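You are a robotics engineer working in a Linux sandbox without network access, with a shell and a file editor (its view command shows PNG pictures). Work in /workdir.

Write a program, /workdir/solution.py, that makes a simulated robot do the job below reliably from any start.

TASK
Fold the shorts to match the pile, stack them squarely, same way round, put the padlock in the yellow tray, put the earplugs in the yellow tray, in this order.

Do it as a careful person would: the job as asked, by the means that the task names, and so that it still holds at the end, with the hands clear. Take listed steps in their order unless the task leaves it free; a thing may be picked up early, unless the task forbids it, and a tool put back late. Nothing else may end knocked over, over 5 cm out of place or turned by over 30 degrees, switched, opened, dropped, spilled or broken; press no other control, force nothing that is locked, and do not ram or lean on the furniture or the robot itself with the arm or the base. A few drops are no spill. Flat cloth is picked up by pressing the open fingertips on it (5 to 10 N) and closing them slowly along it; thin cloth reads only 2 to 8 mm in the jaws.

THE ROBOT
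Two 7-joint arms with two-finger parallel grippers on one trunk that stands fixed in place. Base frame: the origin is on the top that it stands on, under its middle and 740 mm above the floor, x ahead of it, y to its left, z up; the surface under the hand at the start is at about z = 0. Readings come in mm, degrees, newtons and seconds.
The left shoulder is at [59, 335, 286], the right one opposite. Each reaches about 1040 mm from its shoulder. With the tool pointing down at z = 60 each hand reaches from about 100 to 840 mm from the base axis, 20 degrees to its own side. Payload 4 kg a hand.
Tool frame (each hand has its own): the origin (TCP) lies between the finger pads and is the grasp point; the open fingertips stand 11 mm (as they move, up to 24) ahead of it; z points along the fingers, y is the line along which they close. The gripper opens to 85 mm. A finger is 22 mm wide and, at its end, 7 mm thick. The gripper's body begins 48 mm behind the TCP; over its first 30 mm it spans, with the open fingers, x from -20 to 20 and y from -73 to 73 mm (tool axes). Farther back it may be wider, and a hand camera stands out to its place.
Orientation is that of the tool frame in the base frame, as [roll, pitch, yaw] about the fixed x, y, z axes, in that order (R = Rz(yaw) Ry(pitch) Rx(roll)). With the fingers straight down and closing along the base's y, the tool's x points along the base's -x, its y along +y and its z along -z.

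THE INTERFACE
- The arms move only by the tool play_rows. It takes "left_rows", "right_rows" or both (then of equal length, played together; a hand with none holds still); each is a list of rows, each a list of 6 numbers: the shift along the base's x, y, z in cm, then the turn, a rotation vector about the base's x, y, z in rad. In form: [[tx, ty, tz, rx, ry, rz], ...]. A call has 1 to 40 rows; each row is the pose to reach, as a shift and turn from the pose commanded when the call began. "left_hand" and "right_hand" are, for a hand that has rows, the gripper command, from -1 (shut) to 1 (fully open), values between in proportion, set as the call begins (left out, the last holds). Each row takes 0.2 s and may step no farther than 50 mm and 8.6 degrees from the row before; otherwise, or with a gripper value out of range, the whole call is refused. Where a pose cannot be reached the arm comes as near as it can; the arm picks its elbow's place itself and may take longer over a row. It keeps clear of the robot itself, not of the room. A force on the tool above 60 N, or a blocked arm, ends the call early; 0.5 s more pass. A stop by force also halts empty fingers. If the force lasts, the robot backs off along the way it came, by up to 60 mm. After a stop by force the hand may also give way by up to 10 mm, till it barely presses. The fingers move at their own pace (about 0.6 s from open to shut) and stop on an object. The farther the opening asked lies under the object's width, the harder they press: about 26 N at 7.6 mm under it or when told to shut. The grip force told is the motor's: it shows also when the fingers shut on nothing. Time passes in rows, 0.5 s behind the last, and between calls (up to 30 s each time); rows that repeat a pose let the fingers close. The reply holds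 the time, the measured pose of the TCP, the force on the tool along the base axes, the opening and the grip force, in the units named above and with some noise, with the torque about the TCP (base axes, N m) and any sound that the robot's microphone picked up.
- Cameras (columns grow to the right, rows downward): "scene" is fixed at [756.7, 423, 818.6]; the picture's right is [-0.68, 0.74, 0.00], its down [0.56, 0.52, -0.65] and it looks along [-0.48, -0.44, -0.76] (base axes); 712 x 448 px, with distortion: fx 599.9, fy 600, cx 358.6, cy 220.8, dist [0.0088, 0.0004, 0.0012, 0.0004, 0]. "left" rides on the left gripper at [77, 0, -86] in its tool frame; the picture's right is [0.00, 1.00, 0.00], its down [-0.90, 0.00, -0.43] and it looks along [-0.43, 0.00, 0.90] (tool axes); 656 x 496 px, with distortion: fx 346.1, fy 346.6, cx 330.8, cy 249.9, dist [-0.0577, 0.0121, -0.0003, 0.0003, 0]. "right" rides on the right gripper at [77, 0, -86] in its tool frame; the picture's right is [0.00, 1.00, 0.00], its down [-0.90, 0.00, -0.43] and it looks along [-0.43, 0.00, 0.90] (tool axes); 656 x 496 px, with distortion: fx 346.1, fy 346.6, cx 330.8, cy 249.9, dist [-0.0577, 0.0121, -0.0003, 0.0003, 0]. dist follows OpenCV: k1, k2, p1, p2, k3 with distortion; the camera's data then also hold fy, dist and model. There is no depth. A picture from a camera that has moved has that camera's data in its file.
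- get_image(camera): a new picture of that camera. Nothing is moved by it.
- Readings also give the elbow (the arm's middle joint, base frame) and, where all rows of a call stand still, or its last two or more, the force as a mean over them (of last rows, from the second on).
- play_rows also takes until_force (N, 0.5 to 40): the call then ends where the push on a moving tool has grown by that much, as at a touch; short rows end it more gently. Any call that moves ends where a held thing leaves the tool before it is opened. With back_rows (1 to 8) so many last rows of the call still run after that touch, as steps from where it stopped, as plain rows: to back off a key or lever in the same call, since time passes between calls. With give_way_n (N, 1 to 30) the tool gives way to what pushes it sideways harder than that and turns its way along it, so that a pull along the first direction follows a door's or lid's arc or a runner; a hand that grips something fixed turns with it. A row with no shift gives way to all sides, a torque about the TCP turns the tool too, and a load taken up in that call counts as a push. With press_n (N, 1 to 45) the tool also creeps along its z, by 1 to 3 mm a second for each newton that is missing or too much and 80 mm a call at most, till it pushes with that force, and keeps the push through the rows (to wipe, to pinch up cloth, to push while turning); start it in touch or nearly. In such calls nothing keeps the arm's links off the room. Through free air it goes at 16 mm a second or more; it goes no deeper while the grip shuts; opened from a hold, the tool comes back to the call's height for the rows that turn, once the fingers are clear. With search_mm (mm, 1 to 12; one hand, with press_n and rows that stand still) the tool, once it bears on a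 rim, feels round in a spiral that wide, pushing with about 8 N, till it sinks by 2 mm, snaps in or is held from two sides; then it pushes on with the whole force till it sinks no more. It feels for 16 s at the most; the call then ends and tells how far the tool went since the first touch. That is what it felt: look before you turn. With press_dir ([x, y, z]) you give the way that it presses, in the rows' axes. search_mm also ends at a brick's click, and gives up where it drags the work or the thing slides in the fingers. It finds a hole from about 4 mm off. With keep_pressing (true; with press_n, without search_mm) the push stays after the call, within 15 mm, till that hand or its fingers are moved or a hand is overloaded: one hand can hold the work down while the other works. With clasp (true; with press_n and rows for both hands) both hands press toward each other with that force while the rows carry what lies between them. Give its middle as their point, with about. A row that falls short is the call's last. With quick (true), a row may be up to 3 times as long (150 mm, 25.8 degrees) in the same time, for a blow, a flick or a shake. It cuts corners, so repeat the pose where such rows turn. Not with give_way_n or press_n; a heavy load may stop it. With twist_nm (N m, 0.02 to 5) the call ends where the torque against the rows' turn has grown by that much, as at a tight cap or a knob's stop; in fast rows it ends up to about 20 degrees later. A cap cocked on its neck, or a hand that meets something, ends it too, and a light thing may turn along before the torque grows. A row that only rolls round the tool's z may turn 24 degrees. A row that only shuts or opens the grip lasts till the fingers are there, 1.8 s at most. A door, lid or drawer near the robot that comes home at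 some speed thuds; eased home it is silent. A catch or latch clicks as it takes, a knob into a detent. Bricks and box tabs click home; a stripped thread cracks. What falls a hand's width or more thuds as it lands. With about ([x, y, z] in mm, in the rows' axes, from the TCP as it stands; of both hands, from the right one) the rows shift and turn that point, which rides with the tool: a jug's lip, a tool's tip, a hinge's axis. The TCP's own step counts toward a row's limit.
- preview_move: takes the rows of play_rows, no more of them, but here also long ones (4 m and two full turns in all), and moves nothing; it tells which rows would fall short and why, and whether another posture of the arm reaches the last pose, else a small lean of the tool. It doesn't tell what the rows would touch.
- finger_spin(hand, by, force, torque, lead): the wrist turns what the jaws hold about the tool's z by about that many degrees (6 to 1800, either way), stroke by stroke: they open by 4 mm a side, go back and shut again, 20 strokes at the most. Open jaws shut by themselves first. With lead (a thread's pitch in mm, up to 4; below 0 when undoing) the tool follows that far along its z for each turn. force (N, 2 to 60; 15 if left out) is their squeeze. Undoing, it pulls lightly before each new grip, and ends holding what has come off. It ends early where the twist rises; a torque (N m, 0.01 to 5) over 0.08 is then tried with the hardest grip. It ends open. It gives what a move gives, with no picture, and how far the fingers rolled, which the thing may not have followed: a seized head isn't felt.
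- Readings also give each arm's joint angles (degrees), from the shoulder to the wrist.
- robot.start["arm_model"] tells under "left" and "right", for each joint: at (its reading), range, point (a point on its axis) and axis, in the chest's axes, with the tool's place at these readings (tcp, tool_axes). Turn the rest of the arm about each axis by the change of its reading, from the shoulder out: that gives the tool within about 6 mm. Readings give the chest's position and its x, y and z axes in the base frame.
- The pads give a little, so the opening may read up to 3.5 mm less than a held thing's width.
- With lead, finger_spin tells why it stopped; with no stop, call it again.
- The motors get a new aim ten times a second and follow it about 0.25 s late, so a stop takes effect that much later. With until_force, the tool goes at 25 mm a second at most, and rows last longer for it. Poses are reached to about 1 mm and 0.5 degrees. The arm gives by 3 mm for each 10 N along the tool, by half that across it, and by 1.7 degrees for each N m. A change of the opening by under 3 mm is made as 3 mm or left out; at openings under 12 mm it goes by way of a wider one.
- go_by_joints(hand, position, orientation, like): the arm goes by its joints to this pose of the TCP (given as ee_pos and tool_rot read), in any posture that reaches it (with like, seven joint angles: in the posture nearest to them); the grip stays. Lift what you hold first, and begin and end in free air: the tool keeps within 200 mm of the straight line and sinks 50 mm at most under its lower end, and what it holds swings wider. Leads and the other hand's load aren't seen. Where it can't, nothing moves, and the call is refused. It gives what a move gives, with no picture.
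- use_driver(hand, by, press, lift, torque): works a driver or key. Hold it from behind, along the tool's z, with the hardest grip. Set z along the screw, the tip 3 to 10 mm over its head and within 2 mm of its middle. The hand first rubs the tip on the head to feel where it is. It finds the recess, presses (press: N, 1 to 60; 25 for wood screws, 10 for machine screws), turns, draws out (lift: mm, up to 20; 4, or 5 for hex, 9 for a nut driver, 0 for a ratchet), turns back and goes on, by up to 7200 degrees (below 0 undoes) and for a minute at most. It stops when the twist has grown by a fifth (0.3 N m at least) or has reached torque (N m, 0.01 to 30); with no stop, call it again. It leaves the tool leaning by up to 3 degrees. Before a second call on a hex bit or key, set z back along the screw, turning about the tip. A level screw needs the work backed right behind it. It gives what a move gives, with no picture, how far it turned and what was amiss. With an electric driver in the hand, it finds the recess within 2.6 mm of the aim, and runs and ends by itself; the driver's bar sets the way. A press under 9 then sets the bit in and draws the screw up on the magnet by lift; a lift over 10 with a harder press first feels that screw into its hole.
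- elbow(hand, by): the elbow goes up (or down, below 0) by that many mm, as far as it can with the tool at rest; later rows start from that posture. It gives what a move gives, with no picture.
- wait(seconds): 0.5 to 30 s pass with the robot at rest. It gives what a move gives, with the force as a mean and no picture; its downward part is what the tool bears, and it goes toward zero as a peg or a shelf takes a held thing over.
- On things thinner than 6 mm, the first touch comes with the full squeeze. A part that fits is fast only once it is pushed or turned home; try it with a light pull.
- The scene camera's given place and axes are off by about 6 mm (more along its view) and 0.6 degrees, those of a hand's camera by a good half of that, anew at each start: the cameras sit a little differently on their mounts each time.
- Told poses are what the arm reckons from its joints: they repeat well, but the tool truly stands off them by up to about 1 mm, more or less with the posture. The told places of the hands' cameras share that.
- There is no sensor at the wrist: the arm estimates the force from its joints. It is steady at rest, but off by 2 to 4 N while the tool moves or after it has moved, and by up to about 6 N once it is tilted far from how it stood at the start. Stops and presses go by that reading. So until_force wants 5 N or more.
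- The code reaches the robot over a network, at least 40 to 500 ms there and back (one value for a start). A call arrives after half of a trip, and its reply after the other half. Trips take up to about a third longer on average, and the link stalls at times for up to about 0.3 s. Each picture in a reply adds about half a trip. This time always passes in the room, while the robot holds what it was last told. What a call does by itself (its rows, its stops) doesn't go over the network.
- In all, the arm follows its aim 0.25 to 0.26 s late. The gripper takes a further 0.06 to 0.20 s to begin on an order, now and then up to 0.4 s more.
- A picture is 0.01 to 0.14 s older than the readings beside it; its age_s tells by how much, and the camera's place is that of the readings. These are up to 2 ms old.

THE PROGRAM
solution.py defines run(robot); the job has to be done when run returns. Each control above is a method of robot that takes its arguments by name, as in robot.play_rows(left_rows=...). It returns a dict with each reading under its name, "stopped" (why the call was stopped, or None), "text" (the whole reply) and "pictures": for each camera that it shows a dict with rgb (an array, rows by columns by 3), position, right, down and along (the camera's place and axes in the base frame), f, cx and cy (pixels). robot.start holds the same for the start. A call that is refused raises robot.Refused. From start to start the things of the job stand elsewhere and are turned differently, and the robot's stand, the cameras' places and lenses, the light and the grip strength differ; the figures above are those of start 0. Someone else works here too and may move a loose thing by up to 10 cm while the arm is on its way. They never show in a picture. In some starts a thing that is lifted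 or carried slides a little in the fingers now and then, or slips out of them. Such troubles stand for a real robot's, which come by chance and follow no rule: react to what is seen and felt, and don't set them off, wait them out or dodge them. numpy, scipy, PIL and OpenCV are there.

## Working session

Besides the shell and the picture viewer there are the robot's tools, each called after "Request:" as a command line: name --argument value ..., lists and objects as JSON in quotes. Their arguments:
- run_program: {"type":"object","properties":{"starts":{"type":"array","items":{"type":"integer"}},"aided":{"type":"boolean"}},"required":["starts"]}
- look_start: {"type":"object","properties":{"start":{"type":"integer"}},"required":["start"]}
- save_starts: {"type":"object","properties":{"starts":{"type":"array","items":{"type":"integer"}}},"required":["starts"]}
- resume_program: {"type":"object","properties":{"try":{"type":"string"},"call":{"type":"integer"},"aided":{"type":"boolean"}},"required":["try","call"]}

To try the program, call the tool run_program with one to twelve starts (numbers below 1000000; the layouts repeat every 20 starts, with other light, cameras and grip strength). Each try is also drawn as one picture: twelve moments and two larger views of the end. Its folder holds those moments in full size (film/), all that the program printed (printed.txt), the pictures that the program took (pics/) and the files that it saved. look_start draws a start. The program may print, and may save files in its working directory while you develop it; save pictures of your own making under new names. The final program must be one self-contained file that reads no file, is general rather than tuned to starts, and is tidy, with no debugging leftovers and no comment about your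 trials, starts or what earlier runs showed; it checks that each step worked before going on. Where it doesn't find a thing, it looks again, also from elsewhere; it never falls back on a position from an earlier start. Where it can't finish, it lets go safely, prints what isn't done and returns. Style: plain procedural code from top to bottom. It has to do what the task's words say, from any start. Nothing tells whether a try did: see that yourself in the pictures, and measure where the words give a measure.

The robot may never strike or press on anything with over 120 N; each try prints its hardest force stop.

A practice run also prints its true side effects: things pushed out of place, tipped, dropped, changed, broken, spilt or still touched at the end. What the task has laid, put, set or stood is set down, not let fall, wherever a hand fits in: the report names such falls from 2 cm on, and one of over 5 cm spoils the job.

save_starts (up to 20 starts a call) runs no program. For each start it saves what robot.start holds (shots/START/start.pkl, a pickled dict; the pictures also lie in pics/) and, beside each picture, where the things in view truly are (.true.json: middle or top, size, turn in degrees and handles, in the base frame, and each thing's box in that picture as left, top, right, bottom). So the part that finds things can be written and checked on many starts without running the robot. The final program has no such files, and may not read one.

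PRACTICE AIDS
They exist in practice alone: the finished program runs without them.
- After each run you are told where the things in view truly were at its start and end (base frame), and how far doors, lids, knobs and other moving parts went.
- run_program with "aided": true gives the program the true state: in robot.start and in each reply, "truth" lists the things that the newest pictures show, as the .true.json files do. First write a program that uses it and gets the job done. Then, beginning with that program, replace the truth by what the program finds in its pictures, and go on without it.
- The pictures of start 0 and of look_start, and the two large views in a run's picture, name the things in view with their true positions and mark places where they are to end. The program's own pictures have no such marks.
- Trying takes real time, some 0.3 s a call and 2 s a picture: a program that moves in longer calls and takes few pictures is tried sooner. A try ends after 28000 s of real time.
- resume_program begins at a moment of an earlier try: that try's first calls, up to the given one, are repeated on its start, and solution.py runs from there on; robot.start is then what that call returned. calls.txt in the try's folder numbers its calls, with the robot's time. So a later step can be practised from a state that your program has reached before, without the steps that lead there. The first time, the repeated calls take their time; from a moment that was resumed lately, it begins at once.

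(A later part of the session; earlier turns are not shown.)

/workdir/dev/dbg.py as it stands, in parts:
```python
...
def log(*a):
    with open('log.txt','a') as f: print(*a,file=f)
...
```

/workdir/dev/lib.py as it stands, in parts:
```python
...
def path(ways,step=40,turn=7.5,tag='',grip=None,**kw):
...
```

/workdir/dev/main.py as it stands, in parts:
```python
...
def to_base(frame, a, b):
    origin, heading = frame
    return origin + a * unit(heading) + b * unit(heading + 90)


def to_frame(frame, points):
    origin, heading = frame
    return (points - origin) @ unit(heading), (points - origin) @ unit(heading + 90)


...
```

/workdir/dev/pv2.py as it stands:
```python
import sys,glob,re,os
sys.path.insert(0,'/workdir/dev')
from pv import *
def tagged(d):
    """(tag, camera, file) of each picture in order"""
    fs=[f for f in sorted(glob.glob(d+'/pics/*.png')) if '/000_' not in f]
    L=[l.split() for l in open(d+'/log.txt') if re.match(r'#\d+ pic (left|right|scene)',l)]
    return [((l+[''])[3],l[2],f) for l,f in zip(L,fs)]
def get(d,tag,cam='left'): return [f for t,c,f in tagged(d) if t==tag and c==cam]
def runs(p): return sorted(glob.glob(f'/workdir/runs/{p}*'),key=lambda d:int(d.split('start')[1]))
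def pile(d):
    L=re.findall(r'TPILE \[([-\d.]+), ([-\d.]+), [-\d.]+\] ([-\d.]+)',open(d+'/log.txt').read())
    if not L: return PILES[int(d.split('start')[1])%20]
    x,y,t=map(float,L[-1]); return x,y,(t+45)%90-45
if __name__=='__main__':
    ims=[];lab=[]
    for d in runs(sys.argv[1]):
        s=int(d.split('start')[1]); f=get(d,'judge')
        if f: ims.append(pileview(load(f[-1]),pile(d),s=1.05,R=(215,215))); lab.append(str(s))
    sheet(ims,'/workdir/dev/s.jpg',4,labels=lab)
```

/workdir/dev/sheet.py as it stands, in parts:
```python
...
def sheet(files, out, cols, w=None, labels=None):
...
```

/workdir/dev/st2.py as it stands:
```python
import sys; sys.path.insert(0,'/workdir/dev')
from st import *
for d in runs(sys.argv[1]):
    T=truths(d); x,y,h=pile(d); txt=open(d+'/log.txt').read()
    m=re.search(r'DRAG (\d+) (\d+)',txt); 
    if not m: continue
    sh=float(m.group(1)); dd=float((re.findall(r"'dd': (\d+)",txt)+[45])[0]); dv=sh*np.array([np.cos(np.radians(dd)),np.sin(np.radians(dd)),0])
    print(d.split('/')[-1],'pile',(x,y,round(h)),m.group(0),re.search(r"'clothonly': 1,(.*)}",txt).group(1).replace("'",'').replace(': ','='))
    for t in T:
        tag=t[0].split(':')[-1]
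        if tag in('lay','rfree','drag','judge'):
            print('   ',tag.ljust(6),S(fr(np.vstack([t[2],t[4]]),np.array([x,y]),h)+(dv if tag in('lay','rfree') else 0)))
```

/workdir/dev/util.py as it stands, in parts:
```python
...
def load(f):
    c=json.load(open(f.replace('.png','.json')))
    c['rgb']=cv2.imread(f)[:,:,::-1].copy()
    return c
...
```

View /workdir/dev/s.jpg

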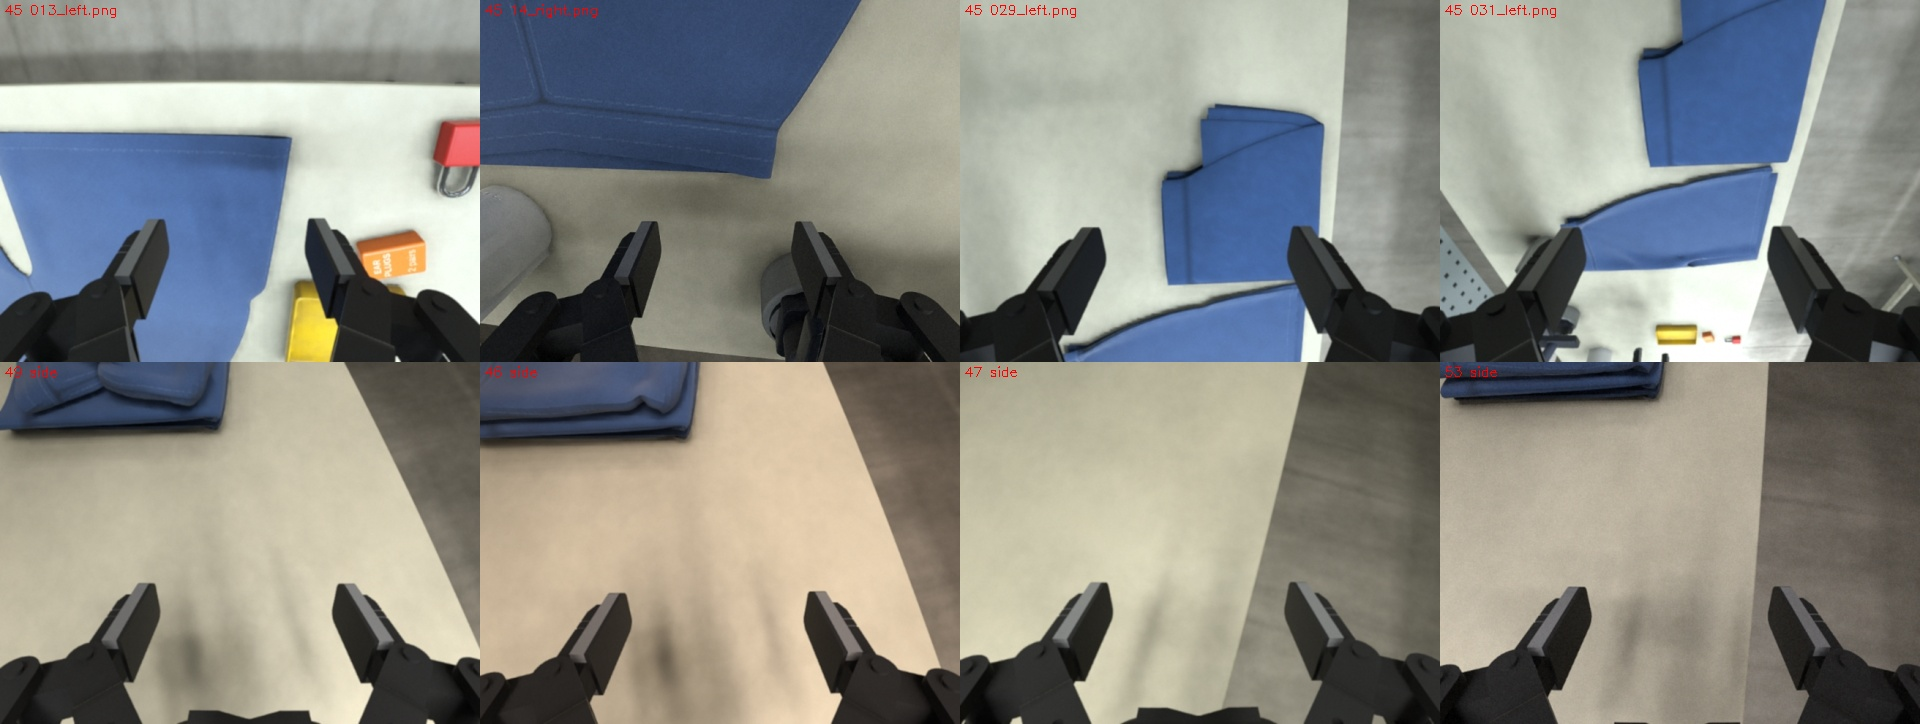

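```bash
cd /workdir; sed -i "s/re.search(r\"'clothonly': 1,(.\*)}\"/re.search(r\"'clothonly': 1(.*)}\"/" dev/st2.py; python3 dev/st2.py 019 | grep -A3 "start49\|start43\|start46\|start55"; sed -n '/^HALF/,/lay/p' runs/019_start49/log.txt | cut -c1-290;  python3 - <<'E'
import sys; sys.path.insert(0,'/workdir/dev')
from pv2 import *
ims=[];lab=[]
for s in (49,43):
  d=f'/workdir/runs/019_start{s}'
  for t in ('over','lay'): ims.append(cv2.imread(get(d,t)[0])); lab.append(f'{s} {t}')
d='/workdir/runs/019_start46'
for f in get(d,'side','right'): ims.append(cv2.resize(cv2.imread(f)[:165,:328],(656,330))); lab.append('46 side')
for f in get(d,'judge'): ims.append(cv2.imread(f)); lab.append('46 judge')
ims=[(255*(im/255.)**.6).astype('u1') for im in ims]
sheet(ims,'/workdir/dev/s.jpg',4,w=480,labels=lab)
E
```

```text
019_start43 pile (393.0, 731.0, -21) DRAG 0 260 , ro=30, rw=30, rz=22
    lay    [[-59,135,34],[-87,125,23],[-132,38,34],[-131,35,55],[-141,-147,48]]
    rfree  [[-56,136,34],[-84,126,23],[-130,40,34],[-129,35,56],[-138,-146,50]]
    drag   [[-56,135,34],[-84,126,24],[-130,40,34],[-129,35,56],[-138,-146,50]]
--
019_start46 pile (352.0, 729.0, -12) DRAG 5 242 
    lay    [[-47,144,33],[-72,156,24],[-142,41,37],[-131,33,53],[-136,-152,44]]
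    rfree  [[-45,146,33],[-71,157,23],[-142,42,36],[-129,35,53],[-137,-150,44]]
    drag   [[-49,142,33],[-74,154,24],[-144,39,36],[-132,32,53],[-140,-153,44]]
--
019_start49 pile (377.0, 732.0, -16) DRAG 5 256 , pf=25
    lay    [[-36,137,34],[-86,138,16],[-116,25,35],[-128,24,51],[-82,-150,41]]
    rfree  [[-33,138,34],[-84,141,18],[-114,28,35],[-125,28,51],[-81,-149,41]]
    drag   [[-36,134,34],[-86,138,19],[-117,25,35],[-128,25,52],[-84,-152,41]]
--
019_start55 pile (432.0, 794.0, 4) DRAG 130 260 , ro=30, rw=30, rz=22
    lay    [[-46,146,7],[-69,146,11],[-112,18,3],[-123,8,21],[-104,-169,11]]
    rfree  [[-46,146,7],[-69,146,12],[-112,19,3],[-122,8,22],[-105,-169,10]]
    drag   [[-71,135,31],[-84,136,44],[-131,8,34],[-129,3,57],[-117,-177,48]]
HALF [117.5 195. ] 3.4 493.9 0.493 214 300.0
#29 t68.1 fold_onto_pile r [386.3,248.9,99.9] [-87,0,0] F[-0.1,0.4,-0.5] o85.2 g0.1 j[47,65,-45,44,41,82,16] e[321,-56,470] | l [374.3,424.5,100.0] [-86,0,0] F[-0.1,-0.7,0.1] o85.2 g0.1 j[-12,19,6,124,-4,37,-72] e[194,365,683]
#30 t70.6 pinch r [385.2,249.1,3.4] [-87,0,0] F[-0.8,-0.5,2.9] o85.2 g0.2 j[46,71,-44,49,44,73,14] e[338,-47,426] | l [375.3,425.3,2.7] [-87,0,0] F[-1.0,-0.7,0.6] o85.2 g0.1 j[-14,34,4,129,-8,18,-69] e[286,390,634]
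#31 t72.7 pinch l [375.5,425.1,-8.1] [-87,0,0] F[-2.2,-0.5,9.2] o85.6 g2.1 j[-14,36,4,129,-8,16,-69] e[296,394,627] | r [386.3,250.2,-7.1] [-86,0,0] F[0.5,0.0,5.3] o85.2 g0.1 j[47,72,-44,49,44,72,13] e[339,-44,421]
#32 t76.2 pinch l [377.3,425.8,5.2] [-87,0,0] F[-1.0,-1.2,10.8] o7.6 g37.2 j[-13,33,5,129,-8,18,-69] e[285,389,637] | r [386.1,252.9,6.9] [-87,0,0] F[0.9,2.3,11.8] o10.3 g40.4 j[47,71,-44,48,43,73,14] e[335,-46,427]
DRAG 5 256
#33 t79.9 carry l [292.1,415.3,291.5] [-87,0,0] F[0.5,-4.3,-4.3] o7.6 g37.0 j[-9,-8,10,112,1,76,-75] e[4,327,702] | r [303.9,241.0,287.1] [-86,0,1] F[-0.5,3.1,-2.0] o8.4 g40.2 j[55,52,-47,34,36,102,14] e[255,-65,548]
#34 t84.7 carry l [233.7,825.4,294.3] [-106,0,-1] F[-2.2,-12.6,0.3] o7.2 g36.0 j[-54,32,33,64,-17,89,9] e[190,518,639] | r [192.4,668.9,290.8] [-106,-1,69] F[3.3,8.4,-2.4] o7.9 g38.8 j[70,72,-46,28,43,18,-16] e[201,44,419]
#35 t86.2 fold_onto_pile l [233.8,825.4,294.7] [-106,0,0] F[-2.4,-13.0,0.1] o7.2 g36.5 j[-54,32,33,64,-17,89,9] e[190,517,639] | r [192.2,668.8,291.1] [-106,-1,69] F[3.3,8.5,-2.8] o7.9 g39.0 j[70,72,-46,28,43,18,-16] e[201,43,419]
#36 pic left over
   TRUTH [210,747,209] [[305,871,117],[258,892,84],[181,792,78],[152,792,91]] 329 [207,640,94]
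#37 t92.3 carry l [480.5,757.2,47.7] [-106,0,0] F[-5.5,-7.7,4.8] o7.6 g37.2 j[-32,54,27,70,-24,62,-13] e[345,517,531] | r [430.6,601.0,57.9] [-106,15,64] F[-0.3,9.4,4.2] o8.4 g39.9 j[56,89,-42,30,47,4,-4] e[299,15,300]
#38 pic left lay
```

View /workdir/dev/s.jpg

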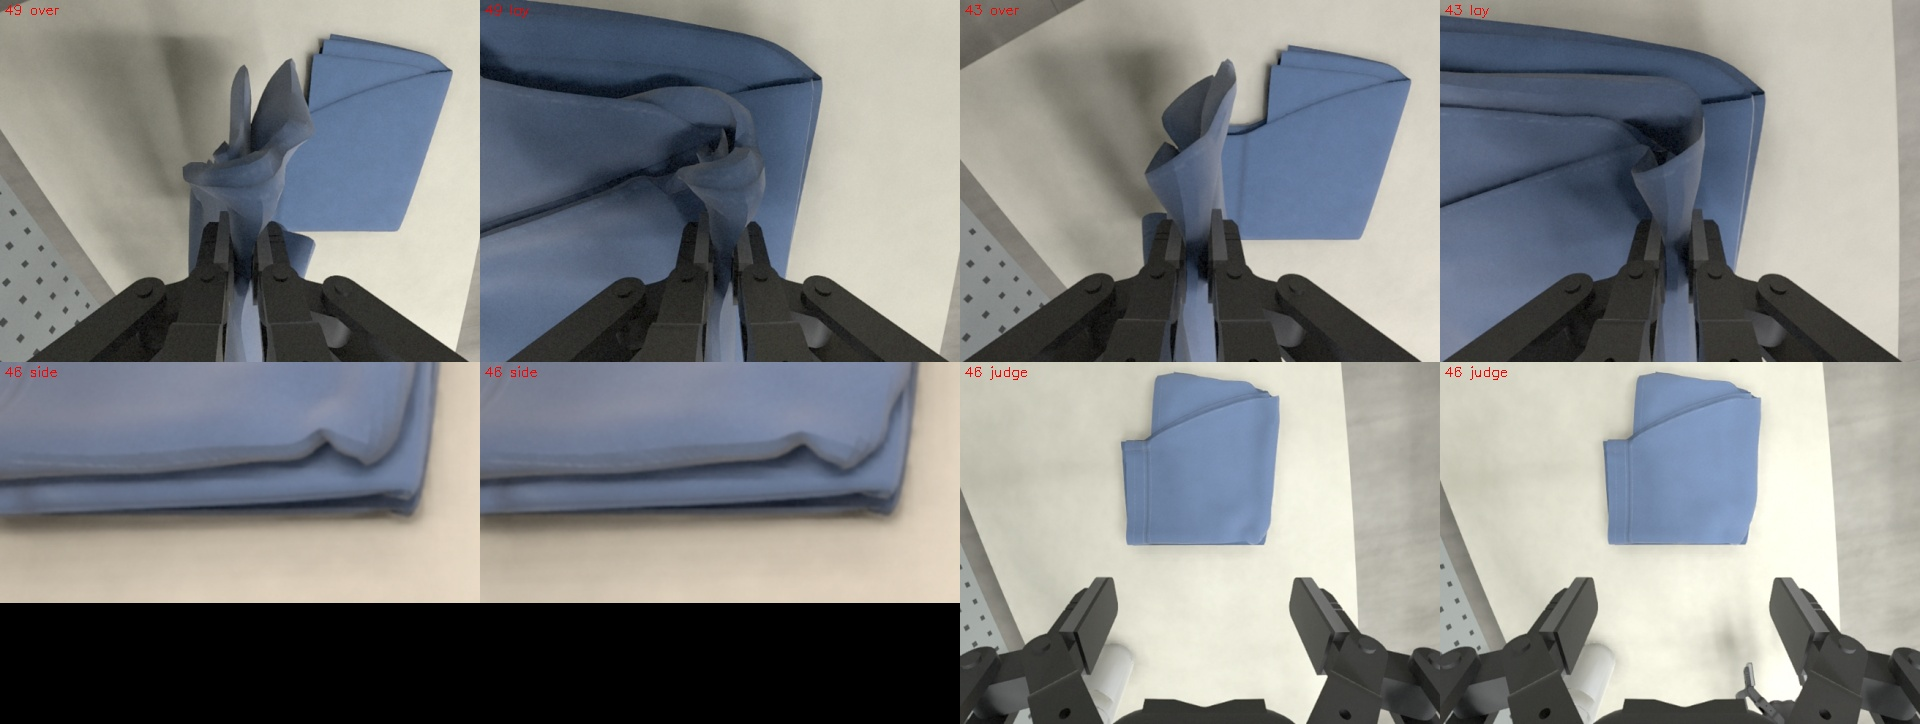

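```bash
cd /workdir; for d in runs/019_start46 runs/014_start49 runs/019_start50; do grep -h " pinch " $d/log.txt | head -4 | sed 's/.* | r/r/' | cut -c1-150; done; grep -h "stopped\|shut" runs/019_start46/calls.txt | head -3; python3 - <<'E'
import sys,glob,re,json; sys.path.insert(0,'/workdir'); sys.path.insert(0,'/workdir/dev')
import numpy as np, solution as s, cv2
D=[]
for d in sorted(glob.glob('/workdir/runs/01[489]*')):
    t=open(d+'/log.txt').read()
    F=re.findall(r'^FLAT.*',t,re.M); E=re.findall(r'^EDGE.*',t,re.M)
    if not F: continue
    n=[float(x) for x in re.findall(r'-?\d+\.?\d*',F[0])]; fr=(np.array(n[:2]),n[2])
    e=[np.array([float(x) for x in re.findall(r'-?\d+\.?\d*',l)]) for l in E[:2]]
    D.append([*(np.array(s.to_frame(fr,e[0]))-[n[3]-20,-n[5]]),*(np.array(s.to_frame(fr,e[1]))-[20,-n[4]]),len(F)])
D=np.array(D); print(D.mean(0).round(1),D.min(0).round(1),D.max(0).round(1))
def box(c,h,a0,a1,b): return np.array([s.to_base((np.array(c[:2]),h),a,bb) for a,bb in((a0,-b),(a1,-b),(a1,b),(a0,b))],np.float32)
def dist(P,Q):
    def pts(P): return np.vstack([np.linspace(P[i],P[(i+1)%4],30) for i in range(4)])
    return min(-cv2.pointPolygonTest(Q,tuple(map(float,p)),True) for p in pts(P))
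for k in range(100,120):
    T={}
    for f in glob.glob(f'/workdir/shots/{k}/pics/*.true.json'):
        j=json.load(open(f)); j=j['things'] if isinstance(j,dict) else j
        for t in j: T[t['name']]=t
    if k==100: print({n:{a:b for a,b in t.items() if a!='box'} for n,t in T.items() if n in('padlock','earplugs','yellow tray')})
    try: p,e,y=T['padlock'],T['earplugs'],T['yellow tray']
    except KeyError: print(k,'?'); continue
    print(k%20,[(t['centre'][:2],t['yaw']) for t in (p,e,y)],'d',round(np.linalg.norm(np.subtract(p['centre'],e['centre']))))
E
```

```text
r [145.9,26.6,5.7] [180,0,6] F[-1.3,-1.5,0.5] o65.9 g0.2 j[59,36,-22,128,45,17,-119] e[193,-121,626]
r [147.1,24.8,-2.9] [180,0,5] F[2.2,-2.3,9.1] o67.3 g3.7 j[60,38,-20,127,45,16,-120] e[192,-112,621]
r [146.4,20.8,3.9] [-180,1,5] F[-1.0,0.4,6.4] o4.0 g43.8 j[59,37,-22,127,44,18,-119] e[192,-119,624] stops so far: 1, the hardest at 60 N stopped in r
r [146.4,20.6,4.0] [-180,0,5] F[-0.3,0.5,5.2] o4.0 g44.7 j[58,37,-23,127,44,18,-118] e[194,-120,625] stops so far: 1, the hardest at 60 N
r [150.6,23.9,6.0] [180,0,6] F[-1.0,-0.4,-1.2] o66.0 g0.1 j[62,35,-16,128,32,14,-106] e[177,-119,631]
r [150.5,22.8,-2.7] [180,0,6] F[0.5,-1.6,8.1] o67.2 g2.5 j[64,36,-14,128,32,13,-106] e[176,-109,624]
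r [150.3,21.9,5.1] [-180,0,6] F[-0.3,1.4,4.9] o2.9 g40.5 j[62,35,-16,128,32,15,-106] e[177,-118,630] stops so far: 1, the hardest at 60 N stopped in r
#33 t66.1 pinch r [401.8,243.7,4.1] [-88,0,0] F[1.0,2.2,-0.4] o85.2 g0.2 j[45,71,-44,48,44,73,14] e[345,-53,424] | l [393.9,426.8,2.5] [-87,0,0] F[0.1
r [146.8,23.7,5.8] [180,0,6] F[2.1,0.3,0.3] o66.0 g0.0 j[62,35,-17,128,35,15,-109] e[180,-119,630]
r [146.2,23.1,-2.7] [180,0,5] F[0.6,-1.8,8.3] o67.3 g3.1 j[63,37,-16,128,35,14,-110] e[177,-109,623]
r [147.4,27.5,4.7] [180,0,7] F[1.9,3.1,7.7] o5.4 g29.6 j[63,35,-16,128,35,13,-110] e[173,-116,629]
#26 t60.7 pinch r [394.7,233.9,2.9] [-88,0,0] F[1.0,1.0,0.3] o85.3 g0.2 j[44,70,-46,53,46,71,12] e[351,-62,431] | l [386.7,420.3,2.8] [-88,0,0] F[1.8,Traceback (most recent call last):
  File "<stdin>", line 10, in <module>
  File "/workdir/solution.py", line 54, in to_frame
    return (points - origin) @ unit(heading), (points - origin) @ unit(heading + 90)
            ~~~~~~~^~~~~~~~
ValueError: operands could not be broadcast together with shapes (4,) (2,) 
```

```bash
cd /workdir; ls dev runs | head -80; wc -l dev/main.py; cat dev/main.py | sed -n 1,330p
```

```text
dev:
crops.py
dbg.py
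e1.py
e2.py
e3.py
e4.py
exp.py
hue.py
hv.py
kin.py
lg.sh
lib.py
lib_old.py
main.py
mk.sh
off.py
pads.txt
pv.py
pv2.py
s.jpg
s1.png
s2.jpg
sheet.py
st.py
st2.py
t1.py
t2.py
util.py
var.py

runs:
002_start8
003_start14
004_start0
004_start8
005_start1
005_start10
005_start2
005_start3
005_start4
005_start5
005_start6
005_start7
005_start9
006_start11
006_start12
006_start13
006_start14
006_start15
006_start16
006_start17
006_start18
006_start19
007_start8
008_start12
008_start19
008_start7
008_start8
009_start0
009_start1
009_start12
009_start14
009_start15
009_start16
009_start18
009_start19
009_start2
009_start3
009_start5
009_start7
010_start12
010_start14
010_start19
010_start3
010_start7
010_start8
013_start20
013_start21
013_start23
647 dev/main.py
"""Fold the shorts and stack them on the pile, then put the padlock and the earplugs in the yellow tray.

The shorts are folded right half over left with a hand on each corner. Both hands then pinch
them across the middle, lift them so that they hang double, and lay them down legs first.
The left hand draws them the rest of the way onto the pile.

Lengths are in mm and angles in degrees, in the base frame.
A pose is [x, y, z of the shut fingertips, yaw, lean of the fingers toward +x, lean toward +y].
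A frame is (origin, heading). A garment's frame has a from the waist toward the legs, b to the left.
"""
import cv2
import numpy as np
from scipy.spatial.transform import Rotation

HANDS = ("left", "right")
SHOULDER = {"left": np.array([60, 335, 286]), "right": np.array([60, -335, 286])}
FINGERS_DOWN = Rotation.from_euler("xyz", [180, 0, 180], degrees=True)
TIP = 23                    # shut fingertips ahead of the TCP
CAMERA = [77, 0, -86]       # hand camera in the tool frame
WRIST = 310                 # wrist behind the TCP
WRIST_SPAN = (300, 715)     # distances from shoulder to wrist at which an arm moves well
OPEN = 85
PRESS = {"press_n": 8, "press_dir": [0, 0, -1]}

PILE_TOP = 32
TRAY = {"hue": (38, 75), "size": (150, 115), "height": 25}
TRAY_FLOOR = 4
THINGS = {"padlock": {"hue": (-25, 6), "size": (38, 30), "height": 17},
          "earplugs": {"hue": (8, 36), "size": (55, 36), "height": 20}}
SHACKLE = 35


# ---------------------------------------------------------------- geometry

def unit(heading):
    return np.array([np.cos(np.radians(heading)), np.sin(np.radians(heading))])


def heading_of(vector):
    return np.degrees(np.arctan2(vector[1], vector[0]))


def wrap(angle, period=360):
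    return (angle + period / 2) % period - period / 2


def to_base(frame, a, b):
    origin, heading = frame
    return origin + a * unit(heading) + b * unit(heading + 90)


def to_frame(frame, points):
    origin, heading = frame
    return (points - origin) @ unit(heading), (points - origin) @ unit(heading + 90)


def pose(xy, z, yaw, lean=(0, 0)):
    return np.array([*xy, z, yaw, *lean], float)


def shifted(q, xy=(0, 0), z=0):
    return q + pose(xy, z, 0)


def lean_rotation(lean):
    return Rotation.from_rotvec(np.radians([lean[1], -lean[0], 0]))


def tool_of(q):
    """TCP position and rotation of a pose."""
    rotation = lean_rotation(q[4:]) * Rotation.from_euler("z", q[3], degrees=True) * FINGERS_DOWN
    return q[:3] - rotation.apply([0, 0, TIP]), rotation


def wrist_of(hand, q):
    """The wrist as seen from the shoulder."""
    position, rotation = tool_of(q)
    return position - rotation.apply([0, 0, WRIST]) - SHOULDER[hand]


def span(hand, q):
    return np.linalg.norm(wrist_of(hand, q))


def reachable(hand, q, toward=None, most=70):
    """The pose with as much more lean, along the given heading, as the arm needs to get there."""
    if toward is None:
        toward = heading_of(q[:2] - SHOULDER[hand][:2])
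    more = pose((0, 0), 0, 0, unit(toward)) * (1 if span(hand, q) > WRIST_SPAN[0] else -1)
    for _ in range(most):
        if WRIST_SPAN[0] <= span(hand, q) <= WRIST_SPAN[1]:
            break
        q = q + more
    return q


# ---------------------------------------------------------------- motion

def measured_tool(bot, hand):
    reply = bot["reply"]
    return np.array(reply[hand + "_ee_pos"], float), Rotation.from_euler("xyz", reply[hand + "_tool_rot"], degrees=True)


def where(bot, hand):
    position, rotation = measured_tool(bot, hand)
    along = rotation.apply([0, 0, 1])
    lean = unit(heading_of(along)) * np.degrees(np.arccos(np.clip(-along[2], -1, 1)))
    yaw = (lean_rotation(lean).inv() * rotation * FINGERS_DOWN.inv()).as_euler("zyx", degrees=True)[0]
    return np.array([*(position + TIP * along), yaw, *lean])


def opening(bot, hand):
    return bot["reply"][hand + "_opening"]


def play(bot, rows, grip, **options):
    """One call of play_rows; grip is an opening in mm. Returns why it stopped, or None."""
    for hand in rows:
        options[hand + "_rows"] = np.array(rows[hand], float).tolist()
        if grip is not None:
            options[hand + "_hand"] = float(np.clip(2 * grip / OPEN - 1, -1, 1))
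    bot["reply"] = bot["robot"].play_rows(**options)
    note(bot, list(rows))  #DBG
    return bot["reply"]["stopped"]


def stay(bot, hands, rows, grip=None, **options):
    return play(bot, {hand: np.zeros((rows, 6)) for hand in hands}, grip, **options)


def last_joint(bot, hand, q, turn):
    """About what the last joint, counted like the yaw, will read at q if the hand turns by so much."""
    swing = heading_of(wrist_of(hand, q)) - heading_of(wrist_of(hand, where(bot, hand)))
    return bot["reply"][hand + "_joint angles"][6] * (-1 if hand == "left" else 1) + turn - swing


def move(bot, ways, step=45, grip=None, **options):
    """Lead each hand in ways through its poses, all in step. Returns why it stopped, or None."""
    ways = {hand: np.array(way, ndmin=2) for hand, way in ways.items()}
    for hand, way in ways.items():
        way[:, 3] = np.unwrap(way[:, 3], period=360)
        start = where(bot, hand)
        turn = wrap(way[0, 3] - start[3])
        if abs(turn) > 20:
            turn = min(turn, turn - 360, turn + 360, key=lambda by: abs(last_joint(bot, hand, way[0], by)))
        start[3] = way[0, 3] - turn
        ways[hand] = np.vstack([start, way])
    legs = np.abs([np.diff(way, axis=0) for way in ways.values()])
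    length = np.linalg.norm(legs[..., :3], axis=2) + TIP * np.radians(np.linalg.norm(legs[..., 4:], axis=2))
    counts = np.ceil(np.maximum(length / step, np.linalg.norm(legs[..., 3:], axis=2) / 6.8).max(axis=0) + 1e-6)
    marks = [(leg, k / count) for leg, count in enumerate(counts) for k in range(1, int(count) + 1)]
    for first in range(0, len(marks), 40):
        rows = {}
        for hand, way in ways.items():
            here, facing = measured_tool(bot, hand)
            tools = [tool_of(way[leg] + part * (way[leg + 1] - way[leg])) for leg, part in marks[first:first + 40]]
            rows[hand] = [[*(position - here) / 10, *(rotation * facing.inv()).as_rotvec()] for position, rotation in tools]
        stopped = play(bot, rows, grip, **options)
        if stopped:
            return stopped
    return None


def travel(bot, ways, step=45, grip=None):
    """A move that has to run to its end."""
    stopped = move(bot, ways, step, grip)
    if stopped:
        raise RuntimeError("a move was stopped: " + str(stopped))


# ---------------------------------------------------------------- pictures

def snap(bot, camera):
    bot["reply"] = {**bot["reply"], **bot["robot"].get_image(camera=camera)}
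    note_picture(bot, camera)  #DBG
    return bot["reply"]["pictures"][camera]


def grid_around(centre, half, step):
    ticks = np.arange(-half, half + step / 2, step)
    return np.dstack(np.meshgrid(centre[0] + ticks, centre[1] + ticks, indexing="ij"))


def top_view(picture, grid, height):
    """A hand camera's colours at the grid's points on a level plane, and which of them it sees clear of the fingers."""
    rays = np.dstack([grid, np.full(grid.shape[:2], height)]) - picture["position"]
    depth = np.maximum(rays @ picture["along"], 1e-3)
    x = np.clip(rays @ picture["right"] / depth, -1.3, 1.3)
    y = np.clip(rays @ picture["down"] / depth, -1.3, 1.3)
    k1, k2, p1, p2, k3 = picture.get("dist", np.zeros(5))
    r2 = x * x + y * y
    scale = 1 + r2 * (k1 + r2 * (k2 + r2 * k3))
    column = (x * scale + 2 * p1 * x * y + p2 * (r2 + 2 * x * x)) * picture["f"] + picture["cx"]
    row = (y * scale + 2 * p2 * x * y + p1 * (r2 + 2 * y * y)) * picture.get("fy", picture["f"]) + picture["cy"]
    rgb = cv2.GaussianBlur(np.asarray(picture["rgb"], np.float32), (0, 0), 0.8)
    seen = (column > 1) & (column < rgb.shape[1] - 2) & (row > 1) & (y < 0.09)
    return cv2.remap(rgb, column.astype(np.float32), row.astype(np.float32), cv2.INTER_LINEAR), seen


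def disc(radius):
    return cv2.getStructuringElement(cv2.MORPH_ELLIPSE, (2 * radius + 1, 2 * radius + 1))


def blobs(mask, least):
    count, labels, stats, _ = cv2.connectedComponentsWithStats(mask.astype(np.uint8), connectivity=4)
    return [labels == i for i in range(1, count) if stats[i, cv2.CC_STAT_AREA] >= least]


def all_seen(blob, seen):
    return bool(seen[cv2.dilate(blob.astype(np.uint8), disc(3)) > 0].all())


def is_cloth(colours):
    red, blue = colours[..., 0], colours[..., 2]
    return (blue - red) > 0.1 * (blue + red + 30)


def garments(pictures, centre, height):
    """The garments in these pictures: the points of each, and whether it is seen whole."""
    grid = grid_around(centre, 560, 2)
    views = [top_view(picture, grid, height) for picture in pictures]
    cloth = np.any([is_cloth(colours) & seen for colours, seen in views], axis=0) & (grid[..., 0] > 0)
    seen = np.any([seen for _, seen in views], axis=0)
    cloth = cv2.morphologyEx(cloth.astype(np.uint8), cv2.MORPH_CLOSE, disc(1))
    # garments that touch are told apart by their broad cores
    cores = blobs(cv2.distanceTransform(cloth, cv2.DIST_L2, 5) > 27, 100)
    distances = [cv2.distanceTransform((~core).astype(np.uint8), cv2.DIST_L2, 5) for core in cores]
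    found = []
    for distance in distances:
        blob = max(blobs((cloth > 0) & (distance < 60) & (distance <= np.min(distances, axis=0)), 1), key=np.sum)
        found.append((grid[blob], all_seen(blob, seen)))
    return found


def view_pose(hand, xy, height, yaw, lean):
    """The pose that brings the hand's camera to that height over xy, or as near as the arm reaches."""
    q = pose(xy, height, yaw, lean * unit(yaw + 180))
    position, rotation = tool_of(q)
    offset = q[:3] - position - rotation.apply(CAMERA)
    q = shifted(q, offset[:2], offset[2])
    while span(hand, q) > WRIST_SPAN[1]:
        q = shifted(q, -5 * unit(heading_of(wrist_of(hand, q))))
    return q


def survey(bot, hand, spot, yaw, height):
    """Two pictures that together show a wide stretch of the table round the spot."""
    over = spot + 0.2 * height * unit(yaw + 180)
    over[0] = np.clip(over[0], 400, 600)
    pictures = []
    for lean in (16, -10):
        travel(bot, {hand: view_pose(hand, over, height, yaw, lean)}, grip=OPEN)
        pictures.append(snap(bot, hand))
    return pictures


def find_garment(bot, name, guess, height, yaw, y_range):
    """The points of the largest garment within y_range, looked for till it is seen whole."""
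    spot = np.array(guess, float)
    for elsewhere in ([0, 150], [0, -150], [80, 0], [0, 0]):
        found = garments(survey(bot, "left", spot, yaw, 450), spot, height)
        found = [(points, whole) for points, whole in found if y_range[0] < points[:, 1].mean() < y_range[1]]
        if not found:
            spot = np.add(guess, elsewhere)
            continue
        points, whole = max(found, key=lambda garment: len(garment[0]))
        if whole:
            return points
        spot = (points.min(axis=0) + points.max(axis=0)) / 2
    raise RuntimeError(f"could not get a clear view of the {name}")


def lowest(along, across, stations):
    """The least value of across at each station of along."""
    return np.array([across[np.abs(along - station) < 3].min(initial=1e4) for station in stations])


def measure_flat(points):
    """Frame, length, and half widths at waist and hem of the shorts as they lie open."""
    waist, hem = [np.array([points[np.argmax(points @ [end, side])] for side in (-1, 1)]) for end in (-1, 1)]
    axis = hem.mean(axis=0) - waist.mean(axis=0)
    half = {"waist": np.linalg.norm(waist[1] - waist[0]) / 2, "hem": np.linalg.norm(hem[1] - hem[0]) / 2}
    if half["waist"] > half["hem"] or abs(heading_of(axis)) > 25:
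        raise RuntimeError("the shorts do not lie open with their waist toward the robot")
    return (waist.mean(axis=0), heading_of(axis)), np.linalg.norm(axis), half


def measure_folded(points):
    """Frame of a garment folded lengthwise, with its origin where that fold meets the waist, and its length."""
    heading = wrap(cv2.minAreaRect(points.astype(np.float32))[2], 90)
    along, across = np.arange(20, 230, 10), np.arange(20, 160, 10)
    for _ in range(3):
        a, b = to_frame((0, heading), points)
        rise = lowest(a - a.min(), b, along)
        heading += np.degrees(np.arctan(np.median(rise[10:] - rise[:-10]) / 100))
    a, b = to_frame((0, heading), points)
    side = np.median(lowest(a - a.min(), b, along))
    waist = np.median(lowest(b - side, a, across))
    end = -np.median(lowest(b - side, -a, across + 50))
    return (to_base((0, heading), waist, side), heading), end - waist


def edge_near_corner(picture, frame, a, b, end):
    """From close by: the place on the right edge, 20 mm from the corner near a, b. end is 1 at the hem, -1 at the waist."""
    grid = grid_around(to_base(frame, a, b), 70, 1)
    found = blobs(is_cloth(top_view(picture, grid, 5)[0]), 1000)
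    if not found:
        return None
    along, across = to_frame(frame, grid[max(found, key=np.sum)])
    station = along[np.argmax(end * along - across)] - 20 * end
    edge = np.array([station, lowest(along, across, [station])[0]])
    return edge if np.linalg.norm(edge - [a, b]) < 30 else None


def table_colour(picture):
    pixels = np.asarray(picture["rgb"], np.float32)[:250:4, ::4].reshape(-1, 3)
    pale = pixels[pixels.min(axis=1) >= 0.65 * pixels.max(axis=1)]
    return np.median(pale[pale.sum(axis=1) >= np.percentile(pale.sum(axis=1), 60)], axis=0)


def colour_mask(picture, grid, kind):
    """Where the picture shows the kind's colour, what it sees at all, and its brightness against the table's."""
    colours, seen = top_view(picture, grid, kind["height"])
    hue, saturation, value = cv2.split(cv2.cvtColor(colours / table_colour(picture), cv2.COLOR_RGB2HSV))
    vivid = (saturation > 0.25) & (value > 0.15) & seen
    mask = vivid & (kind["hue"][0] < wrap(hue)) & (wrap(hue) < kind["hue"][1])
    if kind is THINGS["earplugs"]:
        # red blurs into orange where it borders on yellow
        red = vivid & (saturation > 0.4) & (np.abs(wrap(hue)) < THINGS["padlock"]["hue"][1])
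        mask &= cv2.dilate(cv2.erode(red.astype(np.uint8), disc(2)), disc(7)) == 0
```

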